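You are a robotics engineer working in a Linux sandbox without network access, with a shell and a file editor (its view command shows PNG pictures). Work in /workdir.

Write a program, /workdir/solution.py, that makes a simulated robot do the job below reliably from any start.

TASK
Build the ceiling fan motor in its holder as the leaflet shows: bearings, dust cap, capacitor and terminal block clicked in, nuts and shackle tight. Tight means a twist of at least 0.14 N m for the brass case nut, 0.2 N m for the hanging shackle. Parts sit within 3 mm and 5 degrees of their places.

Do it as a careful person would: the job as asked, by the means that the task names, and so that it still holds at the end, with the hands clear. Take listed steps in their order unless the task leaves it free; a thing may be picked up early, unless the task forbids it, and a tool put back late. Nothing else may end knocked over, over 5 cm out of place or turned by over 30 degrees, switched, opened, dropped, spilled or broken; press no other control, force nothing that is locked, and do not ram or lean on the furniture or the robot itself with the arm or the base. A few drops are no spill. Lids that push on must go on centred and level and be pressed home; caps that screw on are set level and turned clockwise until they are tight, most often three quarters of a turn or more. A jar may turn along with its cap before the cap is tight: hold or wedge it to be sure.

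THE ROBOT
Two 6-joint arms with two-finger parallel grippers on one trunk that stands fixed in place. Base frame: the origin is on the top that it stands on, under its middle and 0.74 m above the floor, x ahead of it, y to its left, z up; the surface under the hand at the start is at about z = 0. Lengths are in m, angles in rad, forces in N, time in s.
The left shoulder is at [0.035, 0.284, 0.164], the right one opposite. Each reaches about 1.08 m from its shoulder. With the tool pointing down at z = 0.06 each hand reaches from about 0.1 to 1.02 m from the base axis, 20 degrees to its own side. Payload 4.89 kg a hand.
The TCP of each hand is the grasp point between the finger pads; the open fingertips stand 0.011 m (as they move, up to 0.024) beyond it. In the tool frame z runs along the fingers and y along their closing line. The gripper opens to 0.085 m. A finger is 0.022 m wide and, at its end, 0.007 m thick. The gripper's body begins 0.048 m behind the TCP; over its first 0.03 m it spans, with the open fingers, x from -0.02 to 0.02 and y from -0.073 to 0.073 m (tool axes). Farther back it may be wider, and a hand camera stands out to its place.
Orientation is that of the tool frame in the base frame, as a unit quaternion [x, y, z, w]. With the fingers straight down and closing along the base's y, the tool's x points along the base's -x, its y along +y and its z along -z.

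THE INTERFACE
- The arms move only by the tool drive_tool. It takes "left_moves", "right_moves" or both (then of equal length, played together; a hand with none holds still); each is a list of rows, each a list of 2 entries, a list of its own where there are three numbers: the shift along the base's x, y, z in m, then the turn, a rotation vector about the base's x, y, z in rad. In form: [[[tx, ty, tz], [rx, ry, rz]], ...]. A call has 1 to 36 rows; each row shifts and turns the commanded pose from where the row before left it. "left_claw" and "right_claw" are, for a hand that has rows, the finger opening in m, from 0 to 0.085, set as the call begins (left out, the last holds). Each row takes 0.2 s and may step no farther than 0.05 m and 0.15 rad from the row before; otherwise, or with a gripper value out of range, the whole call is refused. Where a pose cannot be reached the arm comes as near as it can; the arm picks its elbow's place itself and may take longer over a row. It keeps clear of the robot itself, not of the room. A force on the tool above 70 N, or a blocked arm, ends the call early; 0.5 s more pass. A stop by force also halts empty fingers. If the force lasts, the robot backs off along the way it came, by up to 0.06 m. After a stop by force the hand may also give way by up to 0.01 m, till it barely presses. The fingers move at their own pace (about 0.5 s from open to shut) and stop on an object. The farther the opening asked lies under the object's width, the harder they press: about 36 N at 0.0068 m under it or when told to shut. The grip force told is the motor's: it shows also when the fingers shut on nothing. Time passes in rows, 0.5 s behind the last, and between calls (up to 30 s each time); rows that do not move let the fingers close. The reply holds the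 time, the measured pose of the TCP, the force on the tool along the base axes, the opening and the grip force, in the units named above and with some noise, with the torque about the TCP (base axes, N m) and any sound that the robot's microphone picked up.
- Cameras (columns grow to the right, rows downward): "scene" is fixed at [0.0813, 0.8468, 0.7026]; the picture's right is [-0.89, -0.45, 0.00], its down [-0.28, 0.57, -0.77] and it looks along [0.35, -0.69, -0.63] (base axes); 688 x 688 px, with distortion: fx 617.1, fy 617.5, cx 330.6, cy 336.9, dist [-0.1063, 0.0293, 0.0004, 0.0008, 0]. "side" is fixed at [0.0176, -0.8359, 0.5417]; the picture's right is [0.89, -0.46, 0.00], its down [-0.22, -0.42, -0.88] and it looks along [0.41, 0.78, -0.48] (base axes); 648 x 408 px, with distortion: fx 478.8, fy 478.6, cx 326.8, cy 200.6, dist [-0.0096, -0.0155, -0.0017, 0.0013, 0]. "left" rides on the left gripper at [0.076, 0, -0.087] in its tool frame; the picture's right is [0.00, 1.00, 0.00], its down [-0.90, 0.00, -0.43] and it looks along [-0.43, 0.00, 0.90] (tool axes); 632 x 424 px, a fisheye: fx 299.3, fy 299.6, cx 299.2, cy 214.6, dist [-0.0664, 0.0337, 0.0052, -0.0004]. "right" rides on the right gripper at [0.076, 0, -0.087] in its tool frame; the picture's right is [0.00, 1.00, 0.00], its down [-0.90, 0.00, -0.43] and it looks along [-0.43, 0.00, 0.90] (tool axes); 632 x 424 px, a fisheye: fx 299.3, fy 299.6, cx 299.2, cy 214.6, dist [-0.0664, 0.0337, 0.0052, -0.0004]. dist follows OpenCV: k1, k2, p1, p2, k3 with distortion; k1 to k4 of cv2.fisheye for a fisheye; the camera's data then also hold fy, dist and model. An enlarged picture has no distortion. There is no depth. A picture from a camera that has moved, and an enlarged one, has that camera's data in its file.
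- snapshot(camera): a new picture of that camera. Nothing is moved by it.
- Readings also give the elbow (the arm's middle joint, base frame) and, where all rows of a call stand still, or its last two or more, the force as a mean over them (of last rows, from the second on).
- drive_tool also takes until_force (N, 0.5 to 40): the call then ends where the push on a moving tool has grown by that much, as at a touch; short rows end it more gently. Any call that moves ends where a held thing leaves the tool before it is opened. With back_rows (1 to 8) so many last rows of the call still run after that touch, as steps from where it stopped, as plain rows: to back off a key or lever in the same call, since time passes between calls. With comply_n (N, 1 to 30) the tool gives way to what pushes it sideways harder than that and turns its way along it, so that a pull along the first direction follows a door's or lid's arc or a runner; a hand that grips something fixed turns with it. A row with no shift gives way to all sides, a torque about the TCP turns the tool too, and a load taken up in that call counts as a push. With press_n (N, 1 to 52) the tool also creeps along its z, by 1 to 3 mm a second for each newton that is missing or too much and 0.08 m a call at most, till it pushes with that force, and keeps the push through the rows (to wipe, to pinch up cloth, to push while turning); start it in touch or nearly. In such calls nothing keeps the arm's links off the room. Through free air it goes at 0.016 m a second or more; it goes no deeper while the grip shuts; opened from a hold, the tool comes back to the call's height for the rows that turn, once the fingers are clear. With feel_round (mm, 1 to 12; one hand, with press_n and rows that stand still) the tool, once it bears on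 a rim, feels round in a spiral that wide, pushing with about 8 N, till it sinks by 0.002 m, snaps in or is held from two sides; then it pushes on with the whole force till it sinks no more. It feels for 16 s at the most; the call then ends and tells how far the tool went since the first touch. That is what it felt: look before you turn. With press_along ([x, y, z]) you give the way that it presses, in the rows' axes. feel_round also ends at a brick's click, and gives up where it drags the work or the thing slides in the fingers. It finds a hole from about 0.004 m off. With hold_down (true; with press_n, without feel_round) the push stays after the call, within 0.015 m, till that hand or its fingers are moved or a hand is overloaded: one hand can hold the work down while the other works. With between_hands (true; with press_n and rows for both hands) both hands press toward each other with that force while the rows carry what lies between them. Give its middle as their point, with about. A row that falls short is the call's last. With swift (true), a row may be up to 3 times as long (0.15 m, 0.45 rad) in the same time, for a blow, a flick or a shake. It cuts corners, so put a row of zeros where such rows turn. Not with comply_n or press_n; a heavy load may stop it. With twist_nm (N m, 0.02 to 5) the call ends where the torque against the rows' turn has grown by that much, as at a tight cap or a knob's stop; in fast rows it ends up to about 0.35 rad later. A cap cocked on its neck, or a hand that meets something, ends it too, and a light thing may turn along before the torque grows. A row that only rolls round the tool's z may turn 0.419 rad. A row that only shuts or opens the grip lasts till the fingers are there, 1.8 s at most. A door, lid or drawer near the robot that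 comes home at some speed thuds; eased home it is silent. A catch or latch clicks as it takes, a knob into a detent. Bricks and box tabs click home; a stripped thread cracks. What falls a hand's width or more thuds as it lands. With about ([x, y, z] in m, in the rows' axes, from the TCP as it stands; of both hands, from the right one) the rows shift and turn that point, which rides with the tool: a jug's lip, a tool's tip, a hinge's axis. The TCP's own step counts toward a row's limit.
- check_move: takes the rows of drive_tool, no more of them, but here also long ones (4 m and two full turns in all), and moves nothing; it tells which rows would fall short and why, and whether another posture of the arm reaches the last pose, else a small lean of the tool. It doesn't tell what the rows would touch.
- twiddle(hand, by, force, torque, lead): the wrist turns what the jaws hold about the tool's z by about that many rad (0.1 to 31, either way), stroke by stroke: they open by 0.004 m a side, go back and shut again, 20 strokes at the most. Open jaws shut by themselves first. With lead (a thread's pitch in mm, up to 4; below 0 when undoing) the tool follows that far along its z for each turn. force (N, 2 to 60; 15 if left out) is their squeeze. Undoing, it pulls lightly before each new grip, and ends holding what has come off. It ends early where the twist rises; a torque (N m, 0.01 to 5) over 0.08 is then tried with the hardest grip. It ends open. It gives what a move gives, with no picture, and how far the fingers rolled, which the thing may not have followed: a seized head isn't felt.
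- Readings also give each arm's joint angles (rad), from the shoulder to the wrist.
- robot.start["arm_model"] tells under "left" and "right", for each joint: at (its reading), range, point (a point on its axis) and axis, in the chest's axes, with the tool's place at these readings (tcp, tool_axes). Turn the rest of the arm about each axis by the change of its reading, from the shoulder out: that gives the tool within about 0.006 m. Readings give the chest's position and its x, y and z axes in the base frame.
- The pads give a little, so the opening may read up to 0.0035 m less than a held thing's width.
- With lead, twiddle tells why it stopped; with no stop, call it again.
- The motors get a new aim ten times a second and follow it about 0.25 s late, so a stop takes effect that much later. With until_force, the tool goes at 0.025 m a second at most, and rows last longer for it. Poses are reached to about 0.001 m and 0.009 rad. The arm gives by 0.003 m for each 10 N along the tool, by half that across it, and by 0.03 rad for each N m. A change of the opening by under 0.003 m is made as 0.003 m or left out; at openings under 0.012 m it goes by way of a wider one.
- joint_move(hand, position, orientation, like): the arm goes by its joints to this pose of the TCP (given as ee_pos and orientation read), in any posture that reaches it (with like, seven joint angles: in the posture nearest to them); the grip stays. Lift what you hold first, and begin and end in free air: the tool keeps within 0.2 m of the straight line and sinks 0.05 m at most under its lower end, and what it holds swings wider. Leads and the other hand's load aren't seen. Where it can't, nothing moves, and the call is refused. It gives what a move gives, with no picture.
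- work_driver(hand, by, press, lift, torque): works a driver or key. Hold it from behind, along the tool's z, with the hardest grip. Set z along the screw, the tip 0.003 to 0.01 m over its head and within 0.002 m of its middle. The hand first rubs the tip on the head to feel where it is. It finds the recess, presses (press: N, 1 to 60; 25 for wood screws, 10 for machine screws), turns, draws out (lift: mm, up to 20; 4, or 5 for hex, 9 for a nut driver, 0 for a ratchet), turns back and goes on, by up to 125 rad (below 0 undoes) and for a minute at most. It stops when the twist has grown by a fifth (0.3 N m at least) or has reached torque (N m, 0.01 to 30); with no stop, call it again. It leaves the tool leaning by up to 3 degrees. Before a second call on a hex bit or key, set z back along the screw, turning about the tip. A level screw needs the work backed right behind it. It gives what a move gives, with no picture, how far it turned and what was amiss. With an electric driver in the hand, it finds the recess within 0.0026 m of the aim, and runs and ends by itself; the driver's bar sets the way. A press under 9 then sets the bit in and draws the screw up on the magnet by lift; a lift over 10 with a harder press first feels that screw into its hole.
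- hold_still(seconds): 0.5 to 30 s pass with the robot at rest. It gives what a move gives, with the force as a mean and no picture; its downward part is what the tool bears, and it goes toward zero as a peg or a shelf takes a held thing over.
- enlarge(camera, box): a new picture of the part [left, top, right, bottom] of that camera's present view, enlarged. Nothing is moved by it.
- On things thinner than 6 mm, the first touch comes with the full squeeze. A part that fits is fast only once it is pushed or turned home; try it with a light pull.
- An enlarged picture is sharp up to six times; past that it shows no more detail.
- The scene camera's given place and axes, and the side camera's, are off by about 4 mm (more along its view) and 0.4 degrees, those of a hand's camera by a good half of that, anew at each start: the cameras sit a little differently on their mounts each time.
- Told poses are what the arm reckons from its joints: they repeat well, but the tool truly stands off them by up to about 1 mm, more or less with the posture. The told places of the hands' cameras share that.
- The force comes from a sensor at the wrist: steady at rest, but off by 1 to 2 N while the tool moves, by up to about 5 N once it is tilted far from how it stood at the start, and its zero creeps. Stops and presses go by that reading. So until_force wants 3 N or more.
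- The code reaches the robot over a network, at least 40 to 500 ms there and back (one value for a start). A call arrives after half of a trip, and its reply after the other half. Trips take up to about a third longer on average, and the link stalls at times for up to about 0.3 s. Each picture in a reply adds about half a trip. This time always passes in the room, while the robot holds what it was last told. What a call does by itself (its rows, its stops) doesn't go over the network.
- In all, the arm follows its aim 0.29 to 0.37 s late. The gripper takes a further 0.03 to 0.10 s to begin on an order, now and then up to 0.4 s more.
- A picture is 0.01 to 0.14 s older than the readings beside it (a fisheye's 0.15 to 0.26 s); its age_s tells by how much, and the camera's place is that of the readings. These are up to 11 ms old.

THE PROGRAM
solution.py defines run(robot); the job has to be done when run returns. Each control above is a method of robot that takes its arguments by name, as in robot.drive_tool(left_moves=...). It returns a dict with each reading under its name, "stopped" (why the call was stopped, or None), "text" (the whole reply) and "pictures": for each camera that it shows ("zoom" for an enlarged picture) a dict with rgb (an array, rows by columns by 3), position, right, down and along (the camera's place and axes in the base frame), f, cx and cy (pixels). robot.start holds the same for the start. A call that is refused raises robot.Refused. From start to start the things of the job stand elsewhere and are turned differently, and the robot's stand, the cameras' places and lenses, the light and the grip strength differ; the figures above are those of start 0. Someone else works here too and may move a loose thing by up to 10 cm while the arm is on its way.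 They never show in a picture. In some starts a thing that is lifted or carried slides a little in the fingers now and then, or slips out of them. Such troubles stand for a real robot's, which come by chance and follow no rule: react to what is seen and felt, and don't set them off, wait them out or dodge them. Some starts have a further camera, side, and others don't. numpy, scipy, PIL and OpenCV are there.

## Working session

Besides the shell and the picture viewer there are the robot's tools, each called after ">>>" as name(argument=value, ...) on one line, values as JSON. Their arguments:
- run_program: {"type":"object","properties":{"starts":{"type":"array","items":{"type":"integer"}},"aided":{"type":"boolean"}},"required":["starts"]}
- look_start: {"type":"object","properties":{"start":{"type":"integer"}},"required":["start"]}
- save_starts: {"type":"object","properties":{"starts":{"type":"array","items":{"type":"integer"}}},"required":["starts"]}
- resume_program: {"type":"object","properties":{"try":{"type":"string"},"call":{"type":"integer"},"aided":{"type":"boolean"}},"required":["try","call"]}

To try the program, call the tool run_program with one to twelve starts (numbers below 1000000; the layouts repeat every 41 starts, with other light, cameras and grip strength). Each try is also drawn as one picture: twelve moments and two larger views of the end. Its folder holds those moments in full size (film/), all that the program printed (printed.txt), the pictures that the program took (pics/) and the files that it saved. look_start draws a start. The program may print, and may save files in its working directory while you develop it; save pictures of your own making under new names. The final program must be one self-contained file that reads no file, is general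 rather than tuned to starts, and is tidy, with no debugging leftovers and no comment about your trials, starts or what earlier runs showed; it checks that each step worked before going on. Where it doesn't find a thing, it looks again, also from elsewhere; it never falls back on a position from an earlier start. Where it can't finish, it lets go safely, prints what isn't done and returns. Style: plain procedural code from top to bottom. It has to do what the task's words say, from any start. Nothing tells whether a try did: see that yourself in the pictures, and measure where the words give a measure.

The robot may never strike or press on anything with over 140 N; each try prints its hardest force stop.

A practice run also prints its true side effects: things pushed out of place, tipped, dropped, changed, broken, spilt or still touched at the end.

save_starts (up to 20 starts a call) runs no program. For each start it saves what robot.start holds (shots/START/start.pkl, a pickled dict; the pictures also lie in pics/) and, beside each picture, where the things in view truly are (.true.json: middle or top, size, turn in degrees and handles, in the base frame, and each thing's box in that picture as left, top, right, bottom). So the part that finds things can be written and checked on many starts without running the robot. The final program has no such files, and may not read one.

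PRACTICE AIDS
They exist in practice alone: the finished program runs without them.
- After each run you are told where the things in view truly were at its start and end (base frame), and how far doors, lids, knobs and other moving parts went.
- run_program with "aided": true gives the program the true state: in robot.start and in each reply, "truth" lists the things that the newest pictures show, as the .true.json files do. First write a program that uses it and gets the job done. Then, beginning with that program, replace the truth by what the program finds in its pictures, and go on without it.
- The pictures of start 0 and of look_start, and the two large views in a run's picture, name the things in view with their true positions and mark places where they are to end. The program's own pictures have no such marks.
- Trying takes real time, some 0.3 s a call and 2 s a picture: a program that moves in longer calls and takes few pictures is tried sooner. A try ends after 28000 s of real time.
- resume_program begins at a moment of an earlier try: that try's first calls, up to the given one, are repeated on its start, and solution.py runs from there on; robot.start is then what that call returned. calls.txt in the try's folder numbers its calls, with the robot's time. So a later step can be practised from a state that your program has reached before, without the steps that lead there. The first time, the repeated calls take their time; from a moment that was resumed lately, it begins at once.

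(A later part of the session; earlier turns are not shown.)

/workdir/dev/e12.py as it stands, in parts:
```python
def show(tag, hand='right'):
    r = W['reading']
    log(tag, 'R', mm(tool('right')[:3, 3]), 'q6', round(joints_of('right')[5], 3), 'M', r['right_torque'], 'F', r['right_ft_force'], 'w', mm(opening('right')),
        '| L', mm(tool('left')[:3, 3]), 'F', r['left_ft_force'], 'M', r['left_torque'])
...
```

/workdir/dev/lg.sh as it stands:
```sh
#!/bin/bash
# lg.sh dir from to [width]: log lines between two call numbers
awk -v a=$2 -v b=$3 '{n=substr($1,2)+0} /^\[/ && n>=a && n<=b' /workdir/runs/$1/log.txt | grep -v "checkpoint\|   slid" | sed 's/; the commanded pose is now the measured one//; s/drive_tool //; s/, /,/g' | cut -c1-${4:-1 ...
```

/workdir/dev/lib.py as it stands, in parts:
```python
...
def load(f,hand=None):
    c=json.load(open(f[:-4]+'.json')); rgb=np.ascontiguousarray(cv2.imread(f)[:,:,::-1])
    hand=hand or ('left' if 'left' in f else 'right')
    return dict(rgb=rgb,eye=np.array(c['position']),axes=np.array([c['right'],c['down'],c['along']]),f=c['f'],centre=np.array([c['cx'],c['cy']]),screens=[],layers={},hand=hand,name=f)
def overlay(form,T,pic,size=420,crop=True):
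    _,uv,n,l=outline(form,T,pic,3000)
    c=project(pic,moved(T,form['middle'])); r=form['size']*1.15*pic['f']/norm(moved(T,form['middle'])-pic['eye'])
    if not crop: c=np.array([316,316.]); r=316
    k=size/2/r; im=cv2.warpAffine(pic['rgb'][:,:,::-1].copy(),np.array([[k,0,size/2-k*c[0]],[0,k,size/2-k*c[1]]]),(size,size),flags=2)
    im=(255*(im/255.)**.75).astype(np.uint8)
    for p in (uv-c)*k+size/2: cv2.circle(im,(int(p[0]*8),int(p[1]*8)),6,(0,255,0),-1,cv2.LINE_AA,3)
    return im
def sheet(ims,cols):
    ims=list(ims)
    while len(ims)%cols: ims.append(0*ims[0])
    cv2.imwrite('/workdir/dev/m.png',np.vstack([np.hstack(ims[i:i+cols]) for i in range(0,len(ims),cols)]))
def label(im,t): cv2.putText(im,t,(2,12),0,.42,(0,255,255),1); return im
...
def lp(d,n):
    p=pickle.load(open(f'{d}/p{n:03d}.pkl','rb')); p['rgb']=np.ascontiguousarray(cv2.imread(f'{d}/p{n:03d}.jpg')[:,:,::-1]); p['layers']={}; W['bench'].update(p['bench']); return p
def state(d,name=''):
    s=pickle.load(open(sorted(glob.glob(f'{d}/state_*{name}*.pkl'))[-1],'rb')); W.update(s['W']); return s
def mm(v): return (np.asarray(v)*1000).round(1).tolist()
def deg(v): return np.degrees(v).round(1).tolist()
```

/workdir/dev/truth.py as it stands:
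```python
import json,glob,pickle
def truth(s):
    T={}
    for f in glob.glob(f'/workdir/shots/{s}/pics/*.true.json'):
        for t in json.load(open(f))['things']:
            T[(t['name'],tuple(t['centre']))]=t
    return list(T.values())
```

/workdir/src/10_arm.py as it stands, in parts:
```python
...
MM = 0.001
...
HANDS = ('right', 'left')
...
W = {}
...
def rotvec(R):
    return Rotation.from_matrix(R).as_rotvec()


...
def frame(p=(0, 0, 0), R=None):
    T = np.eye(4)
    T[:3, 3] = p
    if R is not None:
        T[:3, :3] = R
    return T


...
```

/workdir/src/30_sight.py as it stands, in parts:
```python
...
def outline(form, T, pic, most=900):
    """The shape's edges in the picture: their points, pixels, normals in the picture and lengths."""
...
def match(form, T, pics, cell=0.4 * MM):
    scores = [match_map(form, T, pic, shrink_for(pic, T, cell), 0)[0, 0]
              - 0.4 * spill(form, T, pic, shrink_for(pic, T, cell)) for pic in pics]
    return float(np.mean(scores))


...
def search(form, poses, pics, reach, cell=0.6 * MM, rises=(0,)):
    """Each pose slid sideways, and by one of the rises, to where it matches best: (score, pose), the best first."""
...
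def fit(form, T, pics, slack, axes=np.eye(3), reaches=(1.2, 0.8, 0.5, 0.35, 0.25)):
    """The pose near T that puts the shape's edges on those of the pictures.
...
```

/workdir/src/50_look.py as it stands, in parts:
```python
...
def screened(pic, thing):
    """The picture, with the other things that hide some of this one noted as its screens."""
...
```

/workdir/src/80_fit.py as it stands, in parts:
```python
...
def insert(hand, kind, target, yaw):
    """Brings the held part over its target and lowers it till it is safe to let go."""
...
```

```bash
cd /workdir && python3 - <<'E'
import sys; sys.path.insert(0,'dev')
from truth import truth
for s in range(20):
    t=truth(s)
    for k in (t if isinstance(t,list) else t.values()):
        if 'stator' in k['name']: print(s,k)
E
for s in 3 7 11; do grep -h "things" runs/036_start$s/log.txt | grep -o "('\(stator\|stand\|tray\)'[^)]*)"; done; grep -h "inspect stator" runs/036_start*/log.txt
```

```text
0 {'name': 'rewound stator', 'centre': [0.441, -0.148, 0.082], 'size': [0.097, 0.097, 0.155], 'yaw': -69.0, 'tilt': 0, 'foot_top_z': [0.004, 0.16], 'box': [17, 65, 115, 148]}
1 {'name': 'rewound stator', 'centre': [0.46, -0.209, 0.082], 'size': [0.097, 0.097, 0.155], 'yaw': -96.0, 'tilt': 0, 'foot_top_z': [0.004, 0.16], 'box': [32, 62, 127, 142]}
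2 {'name': 'rewound stator', 'centre': [0.395, -0.197, 0.082], 'size': [0.097, 0.097, 0.155], 'yaw': -91.0, 'tilt': 0, 'foot_top_z': [0.004, 0.16], 'box': [-25, 27, 60, 117]}
3 {'name': 'rewound stator', 'centre': [0.436, -0.203, 0.082], 'size': [0.097, 0.097, 0.155], 'yaw': -107.0, 'tilt': 0, 'foot_top_z': [0.004, 0.16], 'box': [-18, -4, 40, 87]}
4 {'name': 'rewound stator', 'centre': [0.407, -0.244, 0.082], 'size': [0.097, 0.097, 0.155], 'yaw': -78.0, 'tilt': 0, 'foot_top_z': [0.004, 0.16], 'box': [-18, -53, 125, 84]}
5 {'name': 'rewound stator', 'centre': [0.167, -0.17, 0.078], 'size': [0.097, 0.097, 0.155], 'yaw': 51.0, 'tilt': 0, 'foot_top_z': [0.0, 0.155], 'box': [99, -111, 208, -23]}
6 {'name': 'rewound stator', 'centre': [0.402, -0.279, 0.082], 'size': [0.097, 0.097, 0.155], 'yaw': -83.0, 'tilt': 0, 'foot_top_z': [0.004, 0.16], 'box': [31, 11, 146, 105]}
7 {'name': 'rewound stator', 'centre': [0.16, -0.062, 0.078], 'size': [0.097, 0.097, 0.155], 'yaw': -77.0, 'tilt': 0, 'foot_top_z': [0.0, 0.155], 'box': [94, -106, 183, -43]}
8 {'name': 'rewound stator', 'centre': [0.44, -0.299, 0.082], 'size': [0.097, 0.097, 0.155], 'yaw': -84.0, 'tilt': 0, 'foot_top_z': [0.004, 0.16], 'box': [-25, 63, 73, 149]}
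9 {'name': 'rewound stator', 'centre': [0.408, -0.129, 0.082], 'size': [0.097, 0.097, 0.155], 'yaw': -88.0, 'tilt': 0, 'foot_top_z': [0.004, 0.16], 'box': [56, 23, 163, 109]}
10 {'name': 'rewound stator', 'centre': [0.383, -0.182, 0.082], 'size': [0.097, 0.097, 0.155], 'yaw': -85.0, 'tilt': 0, 'foot_top_z': [0.004, 0.16], 'box': [-26, 17, 88, 126]}
11 {'name': 'rewound stator', 'centre': [0.447, -0.206, 0.082], 'size': [0.097, 0.097, 0.155], 'yaw': -81.0, 'tilt': 0, 'foot_top_z': [0.004, 0.16], 'box': [39, 42, 146, 130]}
12 {'name': 'rewound stator', 'centre': [0.463, -0.197, 0.082], 'size': [0.097, 0.097, 0.155], 'yaw': -89.0, 'tilt': 0, 'foot_top_z': [0.004, 0.16], 'box': [-27, 25, 90, 130]}
13 {'name': 'rewound stator', 'centre': [0.466, -0.194, 0.082], 'size': [0.097, 0.097, 0.155], 'yaw': -88.0, 'tilt': 0, 'foot_top_z': [0.004, 0.16], 'box': [41, 65, 135, 144]}
14 {'name': 'rewound stator', 'centre': [0.454, -0.186, 0.082], 'size': [0.097, 0.097, 0.155], 'yaw': -77.0, 'tilt': 0, 'foot_top_z': [0.004, 0.16], 'box': [-1, 74, 97, 157]}
15 {'name': 'rewound stator', 'centre': [0.461, -0.311, 0.082], 'size': [0.097, 0.097, 0.155], 'yaw': -86.0, 'tilt': 0, 'foot_top_z': [0.004, 0.16], 'box': [-18, 61, 88, 151]}
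16 {'name': 'rewound stator', 'centre': [0.418, -0.186, 0.082], 'size': [0.097, 0.097, 0.155], 'yaw': -79.0, 'tilt': 0, 'foot_top_z': [0.004, 0.16], 'box': [-28, 45, 90, 146]}
17 {'name': 'rewound stator', 'centre': [0.187, -0.143, 0.078], 'size': [0.097, 0.097, 0.155], 'yaw': -131.0, 'tilt': 0, 'foot_top_z': [0.0, 0.155]}
18 {'name': 'rewound stator', 'centre': [0.649, -0.345, 0.078], 'size': [0.097, 0.097, 0.155], 'yaw': 107.0, 'tilt': 0, 'foot_top_z': [0.0, 0.155], 'box': [-34, 161, 20, 227]}
19 {'name': 'rewound stator', 'centre': [0.428, -0.203, 0.082], 'size': [0.097, 0.097, 0.155], 'yaw': -95.0, 'tilt': 0, 'foot_top_z': [0.004, 0.16], 'box': [-21, -5, 72, 98]}
('stator', 0.31, [435.3, -199.2, 77.6])
('tray', 0.57, [420.1, -388.9, 10.6])
('stator', 0.46, [159.8, -62.4, 77.8])
('tray', 0.66, [431.0, -353.6, 10.5])
('stand', 0.51, [444.4, -197.4, 7.3])
('stator', 0.33, [440.1, -203.3, 77.7])
('tray', 0.67, [436.9, -364.8, 10.6])
[128 290s] inspect stator -> stator p043 0.55 [459.3, -209.7, 82.3] moved 8.2 tilt 0.0 true-est [0.7, 0.7, -0.3]
[113 280s] inspect stator -> stator p040 0.51 [446.8, -205.3, 83.2] moved 8.9 tilt 0.0 true-est [0.2, -0.7, -1.2]
[127 304s] inspect stator -> stator p043 0.48 [462.5, -197.3, 82.2] moved 6.1 tilt 0.0 true-est [0.5, 0.3, -0.2]
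[164 399s] inspect stator -> stator p056 0.51 [462.5, -197.6, 82.0] moved 5.4 tilt 0.0 true-est [0.5, 0.6, 0.0]
[119 315s] inspect stator -> stator p043 0.53 [394.3, -196.1, 82.3] moved 6.1 tilt 0.0 true-est [0.7, -0.9, -0.3]
[129 307s] inspect stator -> stator p045 0.49 [436.1, -202.1, 82.8] moved 6.0 tilt 0.0 true-est [-0.1, -0.9, -0.8]
[131 281s] inspect stator -> stator p045 0.51 [160.3, -62.0, 77.8] moved 0.7 tilt 0.0 true-est [-0.3, 0.0, 0.2]
```

```bash
cd /workdir && cat > dev/t20.py <<'E'
exec(open('/workdir/dev/lib.py').read())
ims=[]
for s,n,c in ((1,43,[459.3,-209.7,82.3]),(7,45,[160.3,-62.0,77.8])):
    d=f'runs/036_start{s}'
    state(d,'survey')
    T=frame(np.array(c)*MM-SH['stator']['middle'])
    for k in (n,n+1):
        p=lp(d,k); ims.append(label(overlay(SH['stator'],T,p,600),f'{s} {match(SH["stator"],T,[p]):.2f}'))
sheet(ims,2)
E
python3 dev/t20.py
```

```text
(no output)
```

View /workdir/dev/m.png

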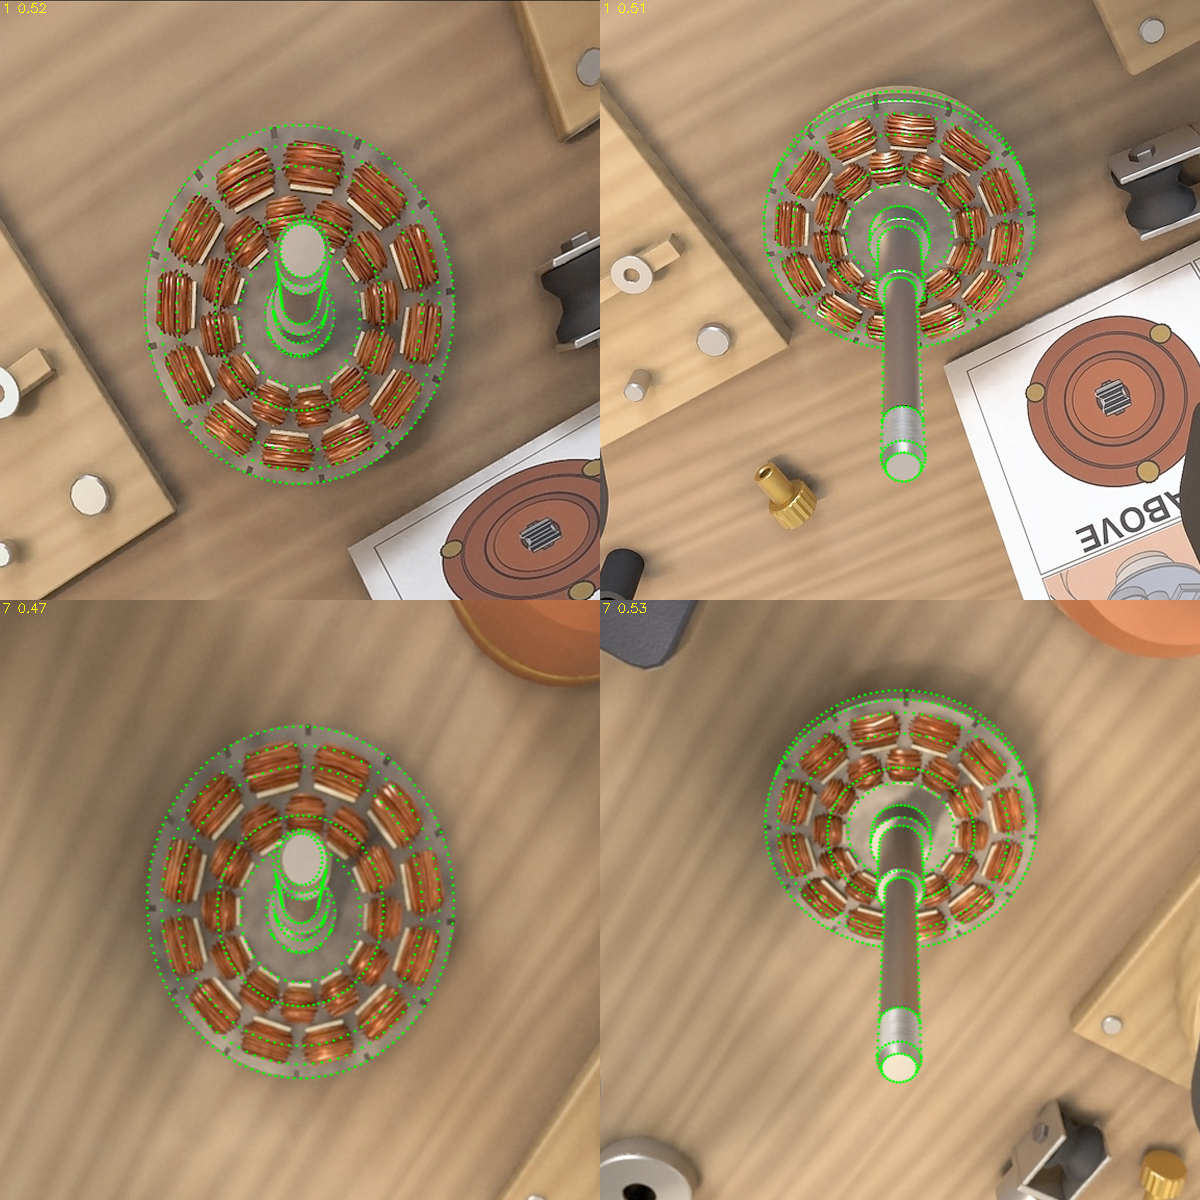

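```bash
cd /workdir && dev/lg.sh 036_start1 700 935 230
```

```text
[703 1682s] sight dust cap p162 0.75 [0.3,-0.2,-0.2] [-0.1,0.3,-0.2]
[703 1682s]     true-est [0.5,-0.2,0.1]
[707 1690s] inspect carrier plate -> carrier plate p164 0.82 [137.6,-17.7,13.9] moved 1.0 tilt 0.0 true-est [0.4,0.7,0.1]
[707 1690s] located carrier plate 164 0.82 [137.6,-17.7,13.9] 0.0
[707 1690s] plan ['right',1,50] 1.24 120.0
[711 1696s] sight shaft p166 0.54 [-0.8,0.2,-0.1] [0.0,-0.0,0.1]
[713 1701s] hover carrier plate p168 0.83 0.83 search [-0.5,0.0,0.0] fit [-0.0,0.0,-0.0] [-0.1,-0.3,-0.1]
[715 1706s] gripped [-0.3,-0.3,-0.1] width 18.9 18.8 33.0 [-1.1  1.5 -0.6]
[718 1712s] in hand p169 0.8 0.79 1 [-0.2,-0.0,0.0] [0.1,-0.0,0.0]
[720 1723s] slid to 93.6 [-2.6  2.6  3.3]
[726 1729s] sight carrier plate p170 0.84 [-0.4,0.4,0.1] [-0.1,-0.6,-0.3]
[726 1729s]     true-est [0.4,-0.0,0.0]
[730 1737s] inspect terminal block -> terminal block p172 0.67 [191.5,-383.6,8.5] moved 0.3 tilt 0.0 
[730 1737s] located terminal block 172 0.67 [191.5,-383.6,8.5] 0.0
[730 1737s] plan ['right',1,-30] 2.27 180.0
[734 1745s] sight carrier plate p174 0.78 [0.4,0.1,-0.1] [-0.3,0.5,0.1]
[734 1745s]     true-est [0.1,-0.1,0.3]
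[737 1760s] hover terminal block p176 0.58 0.54 search [-1.0,-0.5,0.0] fit [-0.1,0.0,-0.0] [0.0,-0.1,-0.3]
[739 1765s] gripped [0.1,-0.2,-0.3] width 30.0 30.0 32.8 [-1.2  1.2  0.9]
[740 1767s] TROUBLE no clear way for the right hand
[742 1770s] in hand p177 0.54 0.57 1 [0.1,-0.2,0.1] [0.0,-0.0,-0.1]
[744 1775s] set down 0.0
[751 1792s] inspect terminal block -> terminal block p178 0.71 [190.6,-384.5,7.0] moved 2.0 tilt 4.9 
[751 1792s] located terminal block 178 0.71 [190.6,-384.5,7.0] 4.9
[751 1792s] plan ['right',1,-30] 2.33 180.0
[755 1800s] sight carrier plate p180 0.78 [-0.1,0.3,-0.0] [0.0,-0.1,0.0]
[755 1800s]     true-est [0.2,-0.4,0.3]
[758 1815s] hover terminal block p182 0.48 0.46 search [-2.0,0.0,0.0] fit [-1.1,0.2,0.1] [0.1,-0.1,-0.1]
[761 1821s] gripped [-1.0,0.2,-0.1] width 30.0 30.0 32.7 [-1.7  1.2  0.7]
[765 1836s] in hand p183 0.37 0.55 1 [-0.9,-0.4,-0.6] [0.1,0.0,-0.1]
[767 1841s] slid to 5.7 [0.3 0.8 0.6]
[768 1842s] slid to 5.2 [0.2 0.3 0.6]
[769 1844s] press lean 22.9 2.0
[773 1850s] press touch 13.5
[774 1853s]    {'press_n': 32,'press_along': [0,0,-1]} -> ['stops so far: 2,the hardest at 71 N'] [376.9,-39.3,141.5] F [-2.1,-5.6,31.8] M [0.03,0.24,0.11] w 0.0063
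[774 1853s] pressed [1.3,0.2,1.0]
[777 1857s] height after press 1.6 False
[777 1857s] press lean 22.9 2.0
[781 1862s] press touch 9.9
[782 1865s]    {'press_n': 45,'press_along': [0,0,-1]} -> ['stops so far: 2,the hardest at 71 N'] [377.3,-39.7,141.1] F [-0.9,-5.3,43.4] M [0.34,0.39,0.11] w 0.0067
[782 1865s] pressed [1.7,-0.2,0.6]
[785 1869s] height after press 1.4 False
[785 1869s] TROUBLE the terminal block does not click in
[790 1878s] inspect terminal block -> terminal block p184 0.72 [375.7,-41.8,106.5] moved 1.4 tilt 0.0 
[790 1878s] located terminal block 184 0.72 [375.7,-41.8,106.5] 0.0
[790 1878s] plan ['right',1,30] 2.73 180.0
[795 1890s] sight carrier plate p186 0.82 [0.5,-0.9,-0.1] [0.6,0.9,0.0]
[795 1890s]     true-est [-0.3,0.5,0.4]
[797 1892s] hover terminal block p188 0.76 0.71 search [0.0,0.0,0.0] fit [0.2,-0.1,0.0] [0.1,0.1,0.2]
[799 1897s] gripped [-0.0,-0.2,-0.2] width 30.0 30.0 32.4 [ 0.4  1.  -0.5]
[802 1900s] in hand p189 0.35 0.47 1 [0.6,-0.2,0.5] [-0.0,0.0,-0.0]
[804 1906s] slid to 5.7 [-0.1  1.7 -0.1]
[805 1908s] slid to 3.8 [0.4 1.1 1.8]
[806 1910s] press lean 22.9 2.0
[810 1918s] press touch 1.5
[811 1921s]    {'press_n': 32,'press_along': [0,0,-1]} -> ['stops so far: 2,the hardest at 71 N'] [378.2,-41.1,140.6] F [-1.6,-3.2,31.5] M [0.04,0.36,0.13] w 0.0061
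[811 1921s] pressed [1.9,-0.7,0.5]
[814 1925s] height after press 1.6 False
[814 1925s] press lean 22.9 2.0
[818 1930s] press touch 10.2
[819 1933s]    {'press_n': 45,'press_along': [0,0,-1]} -> ['stops so far: 2,the hardest at 71 N'] [377.4,-41.0,140.8] F [0.8,-7.9,43.3] M [0.2,0.35,0.11] w 0.0
[819 1933s] pressed [1.1,-0.6,0.7]
[822 1937s]    {} -> ['stops so far: 2,the hardest at 71 N','stopped in row 3 (right hand): the held thing left the tool'] [376.1,-40.3,150.0] F [0.5,1.1,-1.0] M [-0.1,0.07,0.03] w 0.0061
[822 1937s] height after press 1.2 False
[822 1937s] TROUBLE the terminal block does not click in
[827 1948s] inspect terminal block -> terminal block p190 0.76 [376.1,-41.3,106.4] moved 1.3 tilt 0.0 
[827 1948s] located terminal block 190 0.76 [376.1,-41.3,106.4] 0.0
[827 1948s] plan ['right',1,30] 2.61 180.0
[831 1956s] sight carrier plate p192 0.81 [-0.4,0.6,0.0] [0.8,-0.2,0.4]
[831 1956s]     true-est [0.1,-0.1,0.4]
[833 1958s] hover terminal block p194 0.74 0.72 search [0.0,0.0,0.0] fit [0.1,0.1,-0.0] [0.0,0.0,0.4]
[835 1963s] gripped [0.3,-0.1,-0.4] width 30.0 30.0 32.8 [-0.2  1.6 -0.1]
[838 1966s] in hand p195 0.37 0.44 1 [0.3,-0.1,0.2] [-0.0,-0.0,-0.1]
[840 1972s] slid to 4.7 [0.4 0.7 0.9]
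[841 1974s] press lean 22.9 2.0
[845 1982s] press touch 2.0
[846 1985s]    {'press_n': 32,'press_along': [0,0,-1]} -> ['stops so far: 2,the hardest at 71 N'] [378.1,-40.6,140.9] F [-2.2,-3.6,32.4] M [0.11,0.3,0.12] w 0.0061
[846 1985s] pressed [2.1,-0.8,1.1]
[849 1989s] height after press 2.1 False
[849 1989s] press lean 22.9 2.0
[853 1995s] press touch 9.1
[854 1998s]    {'press_n': 45,'press_along': [0,0,-1]} -> ['stops so far: 2,the hardest at 71 N'] [377.1,-40.0,140.9] F [-2.7,-4.3,43.4] M [0.23,0.11,0.04] w 0.0067
[854 1998s] pressed [1.1,-0.2,1.1]
[857 2002s] height after press 2.0 False
[857 2002s] TROUBLE the terminal block does not click in
[858 2006s] GAVE UP terminal block the terminal block does not click in
[863 2018s] inspect capacitor -> capacitor p196 0.85 [555.6,303.8,12.6] moved 0.5 tilt 90.0 
[863 2018s] located capacitor 196 0.85 [555.6,303.8,12.6] 90.0
[863 2018s] plan ['left',0,-40] 1.67 -165.0
[867 2027s] sight carrier plate p198 0.76 [-0.2,-0.6,0.1] [0.4,0.4,0.1]
[867 2027s]     true-est [0.3,0.5,0.2]
[869 2035s] hover capacitor p200 0.86 0.84 search [0.0,0.0,0.0] fit [0.2,-0.3,-0.0] [-0.3,0.2,-0.1]
[871 2040s] gripped [0.3,-0.2,-0.3] width 24.8 25.2 32.7 [-0.5 -1.1  0.5]
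[874 2049s] in hand p201 0.53 0.54 1 [0.2,-0.4,0.1] [0.0,-0.0,-0.0]
[876 2055s] slid to 5.4 [-0.3  0.   2. ]
[877 2057s] press lean 0.0 2.0
[881 2066s] press touch 4.9
[882 2069s]    {'press_n': 32,'press_along': [0,0,-1]} -> ['heard: snap','stops so far: 2,the hardest at 71 N'] [355.1,-2.3,158.1] F [3.1,-5.7,30.9] M [-0.03,0.03,0.01] w 0.0147
[882 2069s] pressed [2.9,-3.1,-2.0]
[885 2074s] height after press -1.0 True
[890 2078s] sight capacitor p202 0.8 [-1.9,0.7,1.0] [-1.5,-2.0,-0.4]
[895 2088s] inspect sleeve -> sleeve p204 0.8 [555.7,-421.2,13.5] moved 0.5 tilt 0.0 true-est [0.3,0.2,0.5]
[895 2088s] located sleeve 204 0.8 [555.7,-421.2,13.5] 0.0
[895 2088s] plan ['right',0,40] 1.11 30.0
[899 2096s] sight shaft p206 0.23 [-1.3,0.0,0.0] [-0.1,0.0,-0.0]
[899 2096s] TROUBLE the place for the sleeve cannot be made out
[903 2102s] inspect sleeve -> sleeve p208 0.83 [555.5,-421.2,13.5] moved 0.2 tilt 0.0 true-est [0.5,0.2,0.5]
[903 2102s] located sleeve 208 0.83 [555.5,-421.2,13.5] 0.0
[903 2102s] plan ['right',0,40] 1.11 165.0
[907 2109s] sight shaft p210 0.39 [-1.0,0.2,0.0] [0.0,0.0,0.0]
[909 2116s] hover sleeve p212 0.88 0.78 search [0.5,0.5,0.0] fit [0.3,0.1,0.2] [-0.0,-0.0,0.0]
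[912 2123s] sleeve 18.4 18.9 0.0
[914 2126s] sleeve 18.0 18.1 0.6
[916 2130s] sleeve 17.6 18.1 0.2
[918 2133s] sleeve 17.2 17.6 1.3
[919 2135s] gripped [-0.3,-0.4,-0.8] width 23.5 18.8 0.1 [ 0.6  1.7 -0.5]
[921 2138s] TROUBLE the fingers missed the sleeve
[926 2144s] inspect sleeve -> sleeve p213 0.85 [556.2,-420.9,13.5] moved 0.4 tilt 0.0 true-est [-0.2,-0.1,0.5]
[926 2144s] located sleeve 213 0.85 [556.2,-420.9,13.5] 0.0
[926 2144s] plan ['right',0,40] 1.11 -120.0
[930 2153s] sight shaft p215 0.34 [-1.1,-0.1,-0.2] [-0.1,0.1,-0.1]
[933 2166s] hover sleeve p217 0.9 0.78 search [0.5,0.0,0.0] fit [0.4,0.1,0.1] [0.0,-0.0,0.0]
[935 2171s] sleeve 18.4 18.5 0.1
```

```bash
cd /workdir && grep -h "press touch\|pressed\|height after\|snap\|press lean\|sight \(term\|capa\)" runs/036_start{2,3,7,12}/log.txt | grep -v "press_n" | cut -c1-110 | awk '{$2=""; print}' | grep -A4 "press lean" | grep -v "^--" | paste - - - - - | cut -c1-260 | tail -32; grep -h "sleeve [0-9]" runs/036_start*/log.txt | paste - - - - - - | cut -c1-250
```

```text
[69  press lean 0.0 2.0	[73  press touch 0.9	[74  pressed [-0.2, 0.1, -0.3]	[77  height after press -0.3 True	[430  press lean 45.8 2.0
[434  press touch 0.9	[435  pressed [-0.4, 1.0, -0.6]	[438  height after press -0.2 True	[462  drive_tool {'right_claw': 0.058} -> ['heard: snap'] [368.7, -17.4, 100.5] F [0.5, 1.2, 0.3] M [	[462  press lean 40.1 2.0
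[466  press touch -0.9	[467  pressed [-0.2, 0.2, -1.7]	[470  height after press -0.9 True	[522  press lean 5.7 2.0	[526  press touch 0.3
[527  pressed [1.4, 0.9, -2.2]	[530  height after press -1.0 True	[535  sight terminal block p173 0.65 [-0.9, -0.4, 0.9] [0.9, -0.2, 0.6]	[570  press lean 0.0 2.0	[574  press touch 4.4
[575  pressed [-0.5, -0.6, -2.4]	[578  height after press -1.5 True	[583  sight capacitor p185 0.81 [1.9, -1.2, 0.7] [-0.3, -0.4, 0.0]	[68  press lean 0.0 2.0	[72  press touch 1.8
[73  pressed [-0.0, -0.6, 0.6]	[76  height after press 0.7 True	[591  press lean 45.8 2.0	[595  press touch 1.6	[596  pressed [0.7, 0.4, -0.1]
[599  height after press 0.3 True	[698  press lean 22.9 2.0	[702  press touch 0.5	[703  pressed [-0.2, 0.9, -0.3]	[706  height after press 0.7 False
[706  press lean 22.9 2.0	[710  press touch 0.7	[711  pressed [-0.7, 0.4, -0.6]	[714  height after press 0.2 True	[719  sight terminal block p171 0.74 [0.8, 0.7, -1.2] [0.2, 0.1, -0.2]
[756  press lean 0.0 2.0	[760  press touch 2.7	[761  pressed [0.8, -0.6, -4.0]	[764  height after press -3.2 True	[769  sight capacitor p183 0.81 [-1.7, 0.2, 0.6] [-1.0, -1.7, -0.0]
[88  press lean 0.0 2.0	[92  press touch -1.1	[93  pressed [-0.7, 0.2, -2.6]	[96  height after press -2.7 True	[611  press lean 45.8 2.0
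[615  press touch -1.0	[616  pressed [-0.2, 0.5, -2.5]	[619  height after press -2.0 True	[645  press lean 40.1 2.0	[649  press touch -2.9
[650  pressed [1.3, 0.2, -4.6]	[653  height after press -4.0 True	[702  press lean 5.7 2.0	[706  press touch -1.7	[707  pressed [0.1, 0.3, -3.8]
[710  height after press -3.5 True	[715  sight terminal block p167 0.63 [-1.2, -0.7, -0.7] [0.5, 0.0, -0.0]	[736  press lean 0.0 2.0	[740  press touch 4.5	[741  pressed [-0.3, -1.1, -1.9]
[744  height after press -1.0 True	[749  sight capacitor p175 0.85 [2.1, -0.6, -0.4] [-0.8, -0.7, -0.1]	[83  press lean 0.0 2.0	[87  press touch 0.4	[88  pressed [-0.2, -0.2, -0.9]
[91  height after press -0.8 True	[685  press lean 45.8 2.0	[689  press touch 0.4	[690  pressed [0.2, 0.9, -1.3]	[693  height after press -0.7 True
[719  press lean 40.1 2.0	[723  press touch -1.5	[724  pressed [0.4, 0.6, -3.6]	[727  height after press -2.5 True	[776  press lean 5.7 2.0
[780  press touch -0.3	[781  pressed [1.8, 0.5, -2.5]	[784  height after press -2.3 True	[789  sight terminal block p193 0.66 [0.8, -0.1, -2.6] [-0.5, 0.3, 0.6]	[825  press lean 22.9 2.0
[829  press touch 12.3	[830  pressed [3.0, 3.0, 3.8]	[833  height after press 4.9 False	[833  press lean 22.9 2.0	[837  press touch 9.3
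[838  pressed [2.8, 3.5, 3.0]	[841  height after press 3.6 False	[863  press lean 0.0 2.0	[867  press touch 5.0	[868  pressed [-0.6, -0.6, 0.2]
[871  height after press 1.2 True	[876  sight capacitor p211 0.84 [0.1, 0.5, -0.0] [0.7, -0.5, 0.3]			
[895 2088s] located sleeve 204 0.8 [555.7, -421.2, 13.5] 0.0	[903 2102s] located sleeve 208 0.83 [555.5, -421.2, 13.5] 0.0	[912 2123s] sleeve 18.4 18.9 0.0	[914 2126s] sleeve 18.0 18.1 0.6	[916 2130s] sleeve 17.6 18.1 0.2	[918 2133s] sleeve 17.2 17.6
[926 2144s] located sleeve 213 0.85 [556.2, -420.9, 13.5] 0.0	[935 2171s] sleeve 18.4 18.5 0.1	[937 2175s] sleeve 18.0 18.5 0.1	[939 2179s] sleeve 17.6 18.1 0.7	[941 2182s] sleeve 17.2 17.6 2.5	[881 2100s] located sleeve 213 0.81 [288.4, -371.5, 13.5
[889 2116s] sleeve 18.4 18.7 0.9	[891 2120s] sleeve 18.0 18.4 1.5	[893 2124s] sleeve 17.6 18.4 2.9	[588 1430s] located sleeve 187 0.76 [566.6, -336.2, 13.5] 0.0	[597 1455s] sleeve 18.4 18.4 0.6	[599 1460s] sleeve 18.0 18.4 0.1
[601 1463s] sleeve 17.6 18.0 2.0	[774 1811s] located sleeve 185 0.85 [575.4, -281.4, 13.5] 0.0	[782 1831s] sleeve 18.4 18.5 0.9	[784 1835s] sleeve 18.0 18.5 0.6	[786 1838s] sleeve 17.6 18.0 1.5	[788 1841s] sleeve 17.2 18.0 2.7
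[754 1690s] located sleeve 177 0.77 [529.0, -295.8, 13.5] 0.0	[762 1705s] sleeve 18.4 18.4 0.1	[764 1708s] sleeve 18.0 17.9 1.2	[766 1711s] sleeve 17.6 17.9 0.0	[768 1714s] sleeve 17.2 17.7 1.6	
```

```bash
cd /workdir && cat > dev/show.py <<'E'
import sys,cv2,numpy as np
# show.py cols size start:n ... (run prefix in env R)
import os
cols,size=int(sys.argv[1]),int(sys.argv[2]); ims=[]
for a in sys.argv[3:]:
    s,n=a.split(':'); d=s if '_' in s else f"{os.environ.get('R','036')}_start{s}"
    im=cv2.imread(f'/workdir/runs/{d}/p{int(n):03d}.jpg'); im=(255*(cv2.resize(im,(size,size),interpolation=3)/255.)**.8).astype(np.uint8)
    cv2.putText(im,a,(2,14),0,.5,(0,255,255),1); ims.append(im)
while len(ims)%cols: ims.append(0*ims[0])
cv2.imwrite('/workdir/dev/m.png',np.vstack([np.hstack(ims[i:i+cols]) for i in range(0,len(ims),cols)]))
E
python3 dev/show.py 3 440 1:184 1:185 1:190 1:202 1:206 1:207
```

```text
(no output)
```

View /workdir/dev/m.png

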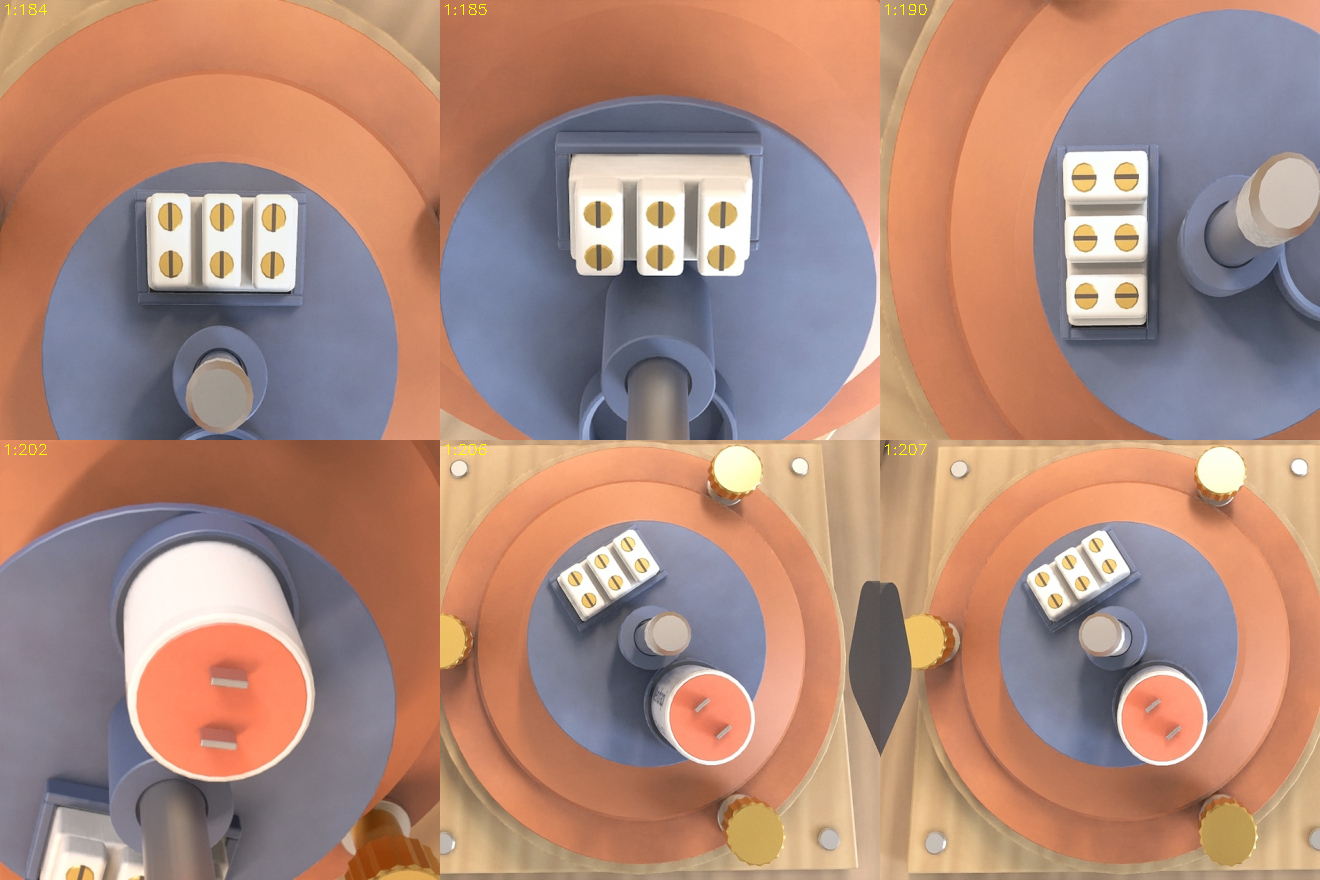

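```bash
cd /workdir && cat > dev/t21.py <<'E'
exec(open('/workdir/dev/lib.py').read())
for s in (1,2,3,7,11,12):
    d=f'runs/036_start{s}'
    st=state(d)
    pk=[pickle.load(open(f,'rb')) for f in sorted(glob.glob(d+'/p*.pkl'))][:st['n']]
    for hand in HANDS:
        R=[p['tool'][:3,:3] for p in pk if p['hand']==hand]; m=np.array(W['misread'][hand][1:])
        A=np.vstack([np.c_[np.eye(3),r] for r in R]); x=np.linalg.lstsq(A,m.ravel(),rcond=None)[0]
        print(s,hand,len(R),'base',mm(x[:3]),'tool',mm(x[3:]),'res',mm((A@x-m.ravel()).std()),'mount',mm(W['mount'][hand][:3,3]),deg(rotvec(W['mount'][hand][:3,:3])),'offset',mm(W['offset'][hand]))
E
python3 dev/t21.py; grep -h "plan \[" runs/036_start7/log.txt | cut -d' ' -f4 | tr '\n' ' '
```

```text
1 right 199 base [-0.5, -1.2, -0.2] tool [0.0, -0.1, 0.1] res 0.2 mount [0.0, -1.3, -0.9] [-0.0, 0.3, 0.1] offset [0.2, 0.9, 0.2]
1 left 45 base [-0.6, 0.5, 0.3] tool [-0.1, -0.1, 0.0] res 0.2 mount [-1.2, -2.2, 1.8] [-0.0, 0.1, 0.1] offset [-0.2, -0.9, -0.5]
2 right 163 base [-0.8, -0.3, -0.1] tool [-0.0, 0.0, 0.1] res 0.2 mount [-1.2, -1.7, -1.2] [0.2, -0.1, -0.1] offset [0.8, 0.4, -0.1]
2 left 51 base [0.1, 0.5, 0.3] tool [-0.0, 0.0, 0.1] res 0.2 mount [2.8, -0.8, 0.1] [0.0, 0.2, -0.0] offset [-0.8, -0.4, -0.6]
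3 right 151 base [0.9, 0.8, -0.2] tool [0.0, 0.0, 0.0] res 0.2 mount [-0.4, 0.8, -1.1] [-0.1, 0.0, -0.1] offset [0.6, -0.4, 0.7]
3 left 67 base [0.2, -0.8, 0.3] tool [-0.0, 0.0, 0.1] res 0.2 mount [-0.8, 1.2, 4.7] [-0.0, 0.1, 0.0] offset [-0.6, 0.4, -1.9]
7 right 157 base [-0.5, 0.9, -0.2] tool [0.0, 0.0, -0.0] res 0.2 mount [0.6, 1.9, 4.0] [-0.0, 0.0, -0.1] offset [0.9, -0.3, -2.0]
7 left 51 base [0.6, 0.0, 0.2] tool [0.0, -0.0, 0.0] res 0.2 mount [1.3, 0.4, 0.8] [-0.1, -0.0, -0.0] offset [-0.9, 0.3, -0.7]
11 right 94 base [-0.4, 0.9, -0.0] tool [-0.0, 0.0, 0.1] res 0.2 mount [-0.4, -0.6, 1.8] [-0.1, -0.2, -0.1] offset [0.3, -0.7, -1.5]
11 left 101 base [0.7, 0.0, 0.3] tool [-0.0, -0.0, 0.0] res 0.2 mount [-0.1, 0.9, 1.0] [0.3, 0.2, -0.0] offset [-0.3, 0.7, -0.7]
12 right 175 base [0.5, -0.7, -0.2] tool [0.0, -0.1, -0.0] res 0.2 mount [-0.8, 0.5, 1.0] [0.2, -0.1, -0.0] offset [-0.9, 0.1, -0.9]
12 left 65 base [-0.6, 0.1, 0.3] tool [-0.0, -0.1, 0.0] res 0.1 mount [1.1, -0.5, -1.4] [-0.1, 0.0, 0.0] offset [0.9, -0.1, 0.7]
['right', ['left', ['left', ['right', ['left', ['right', ['right', ['right', ['right', ['right', ['right', ['right', ['right', ['left', ['right', ['left', ['right', ['right', 
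```

```bash
cd /workdir && grep -h "sight shaft" runs/036_start*/log.txt | awk '{print $5,$6}' | tr '\n' ' '; echo; dev/lg.sh 036_start3 600 640 | grep "sight\|plan"; cat > dev/t22.py <<'E'
exec(open('/workdir/dev/lib.py').read())
ims=[]
for s,n,nm in ((1,206,'capacitor'),(1,215,'capacitor'),(3,int(sys.argv[1]),'blue')):
    d=f'runs/036_start{s}'
    state(d,nm)
    th=dict(kind='shaft',T=W['case']['T'])
    ps=[screened(lp(d,k),th) for k in (n,n+1)]
    T=fit(SH['shaft'],search(SH['shaft'],[th['T']],ps,0.004,0.4*MM)[0][1],ps,(1,1,.2,1,1,2),reaches=(.8,.6,.45,.35,.25,.2))
    for p in ps:
        f=dict(SH['shaft'],middle=np.array([0,0,.165]),size=0.02)
        ims.append(label(overlay(f,T,p,420),f'{s} {match(SH["shaft"],T,[p]):.2f} n={len(outline(f,T,p)[0])}'))
sheet([ims[i] for i in (0,2,4,1,3,5)],3)
E
```

```text
p150 0.57 p158 0.34 p166 0.54 p206 0.23 p210 0.39 p215 0.34 p223 0.43 p239 0.78 p050 0.46 p147 0.29 p154 0.31 p158 0.22 p162 0.2 p166 0.18 p170 0.16 p174 0.18 p178 0.15 p182 0.11 p186 0.11 p190 0.08 p194 0.11 p066 0.52 p165 0.75 p173 0.39 p181 0.48 p215 0.42 p223 0.39 p235 0.81 p057 0.52 p137 0.74 p145 0.71 p153 0.47 p161 0.46 p189 0.47 p197 0.39 p209 0.8 p055 0.43 p131 0.73 p139 0.16 p143 0.16 p147 0.23 p151 0.14 p155 0.53 p187 0.37 p195 0.36 p201 0.36 p213 0.8 p055 0.45 p139 0.76 p147 0.4 p155 0.49 p179 0.44 p187 0.37 
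[604 1468s] sight blue bearing p135 0.9 [0.5,0.6,1.4] [0.4,0.1,-0.0]
[608 1474s] plan ['right',0,40] 1.3 -150.0
[612 1480s] sight shaft p139 0.16 [1.0,3.1,0.0] [-0.6,0.1,0.0]
[616 1486s] plan ['right',0,40] 1.3 -150.0
[620 1492s] sight shaft p143 0.16 [0.7,3.2,0.0] [-0.6,0.2,0.0]
[624 1498s] plan ['right',0,40] 1.3 -165.0
[628 1504s] sight shaft p147 0.23 [0.9,2.9,-0.0] [-0.5,0.1,-0.0]
[632 1510s] plan ['right',0,40] 1.3 -150.0
[636 1515s] sight shaft p151 0.14 [1.0,3.1,0.0] [-0.4,0.1,-0.0]
```

```bash
cd /workdir && python3 dev/t22.py 139
```

```text
(no output)
```

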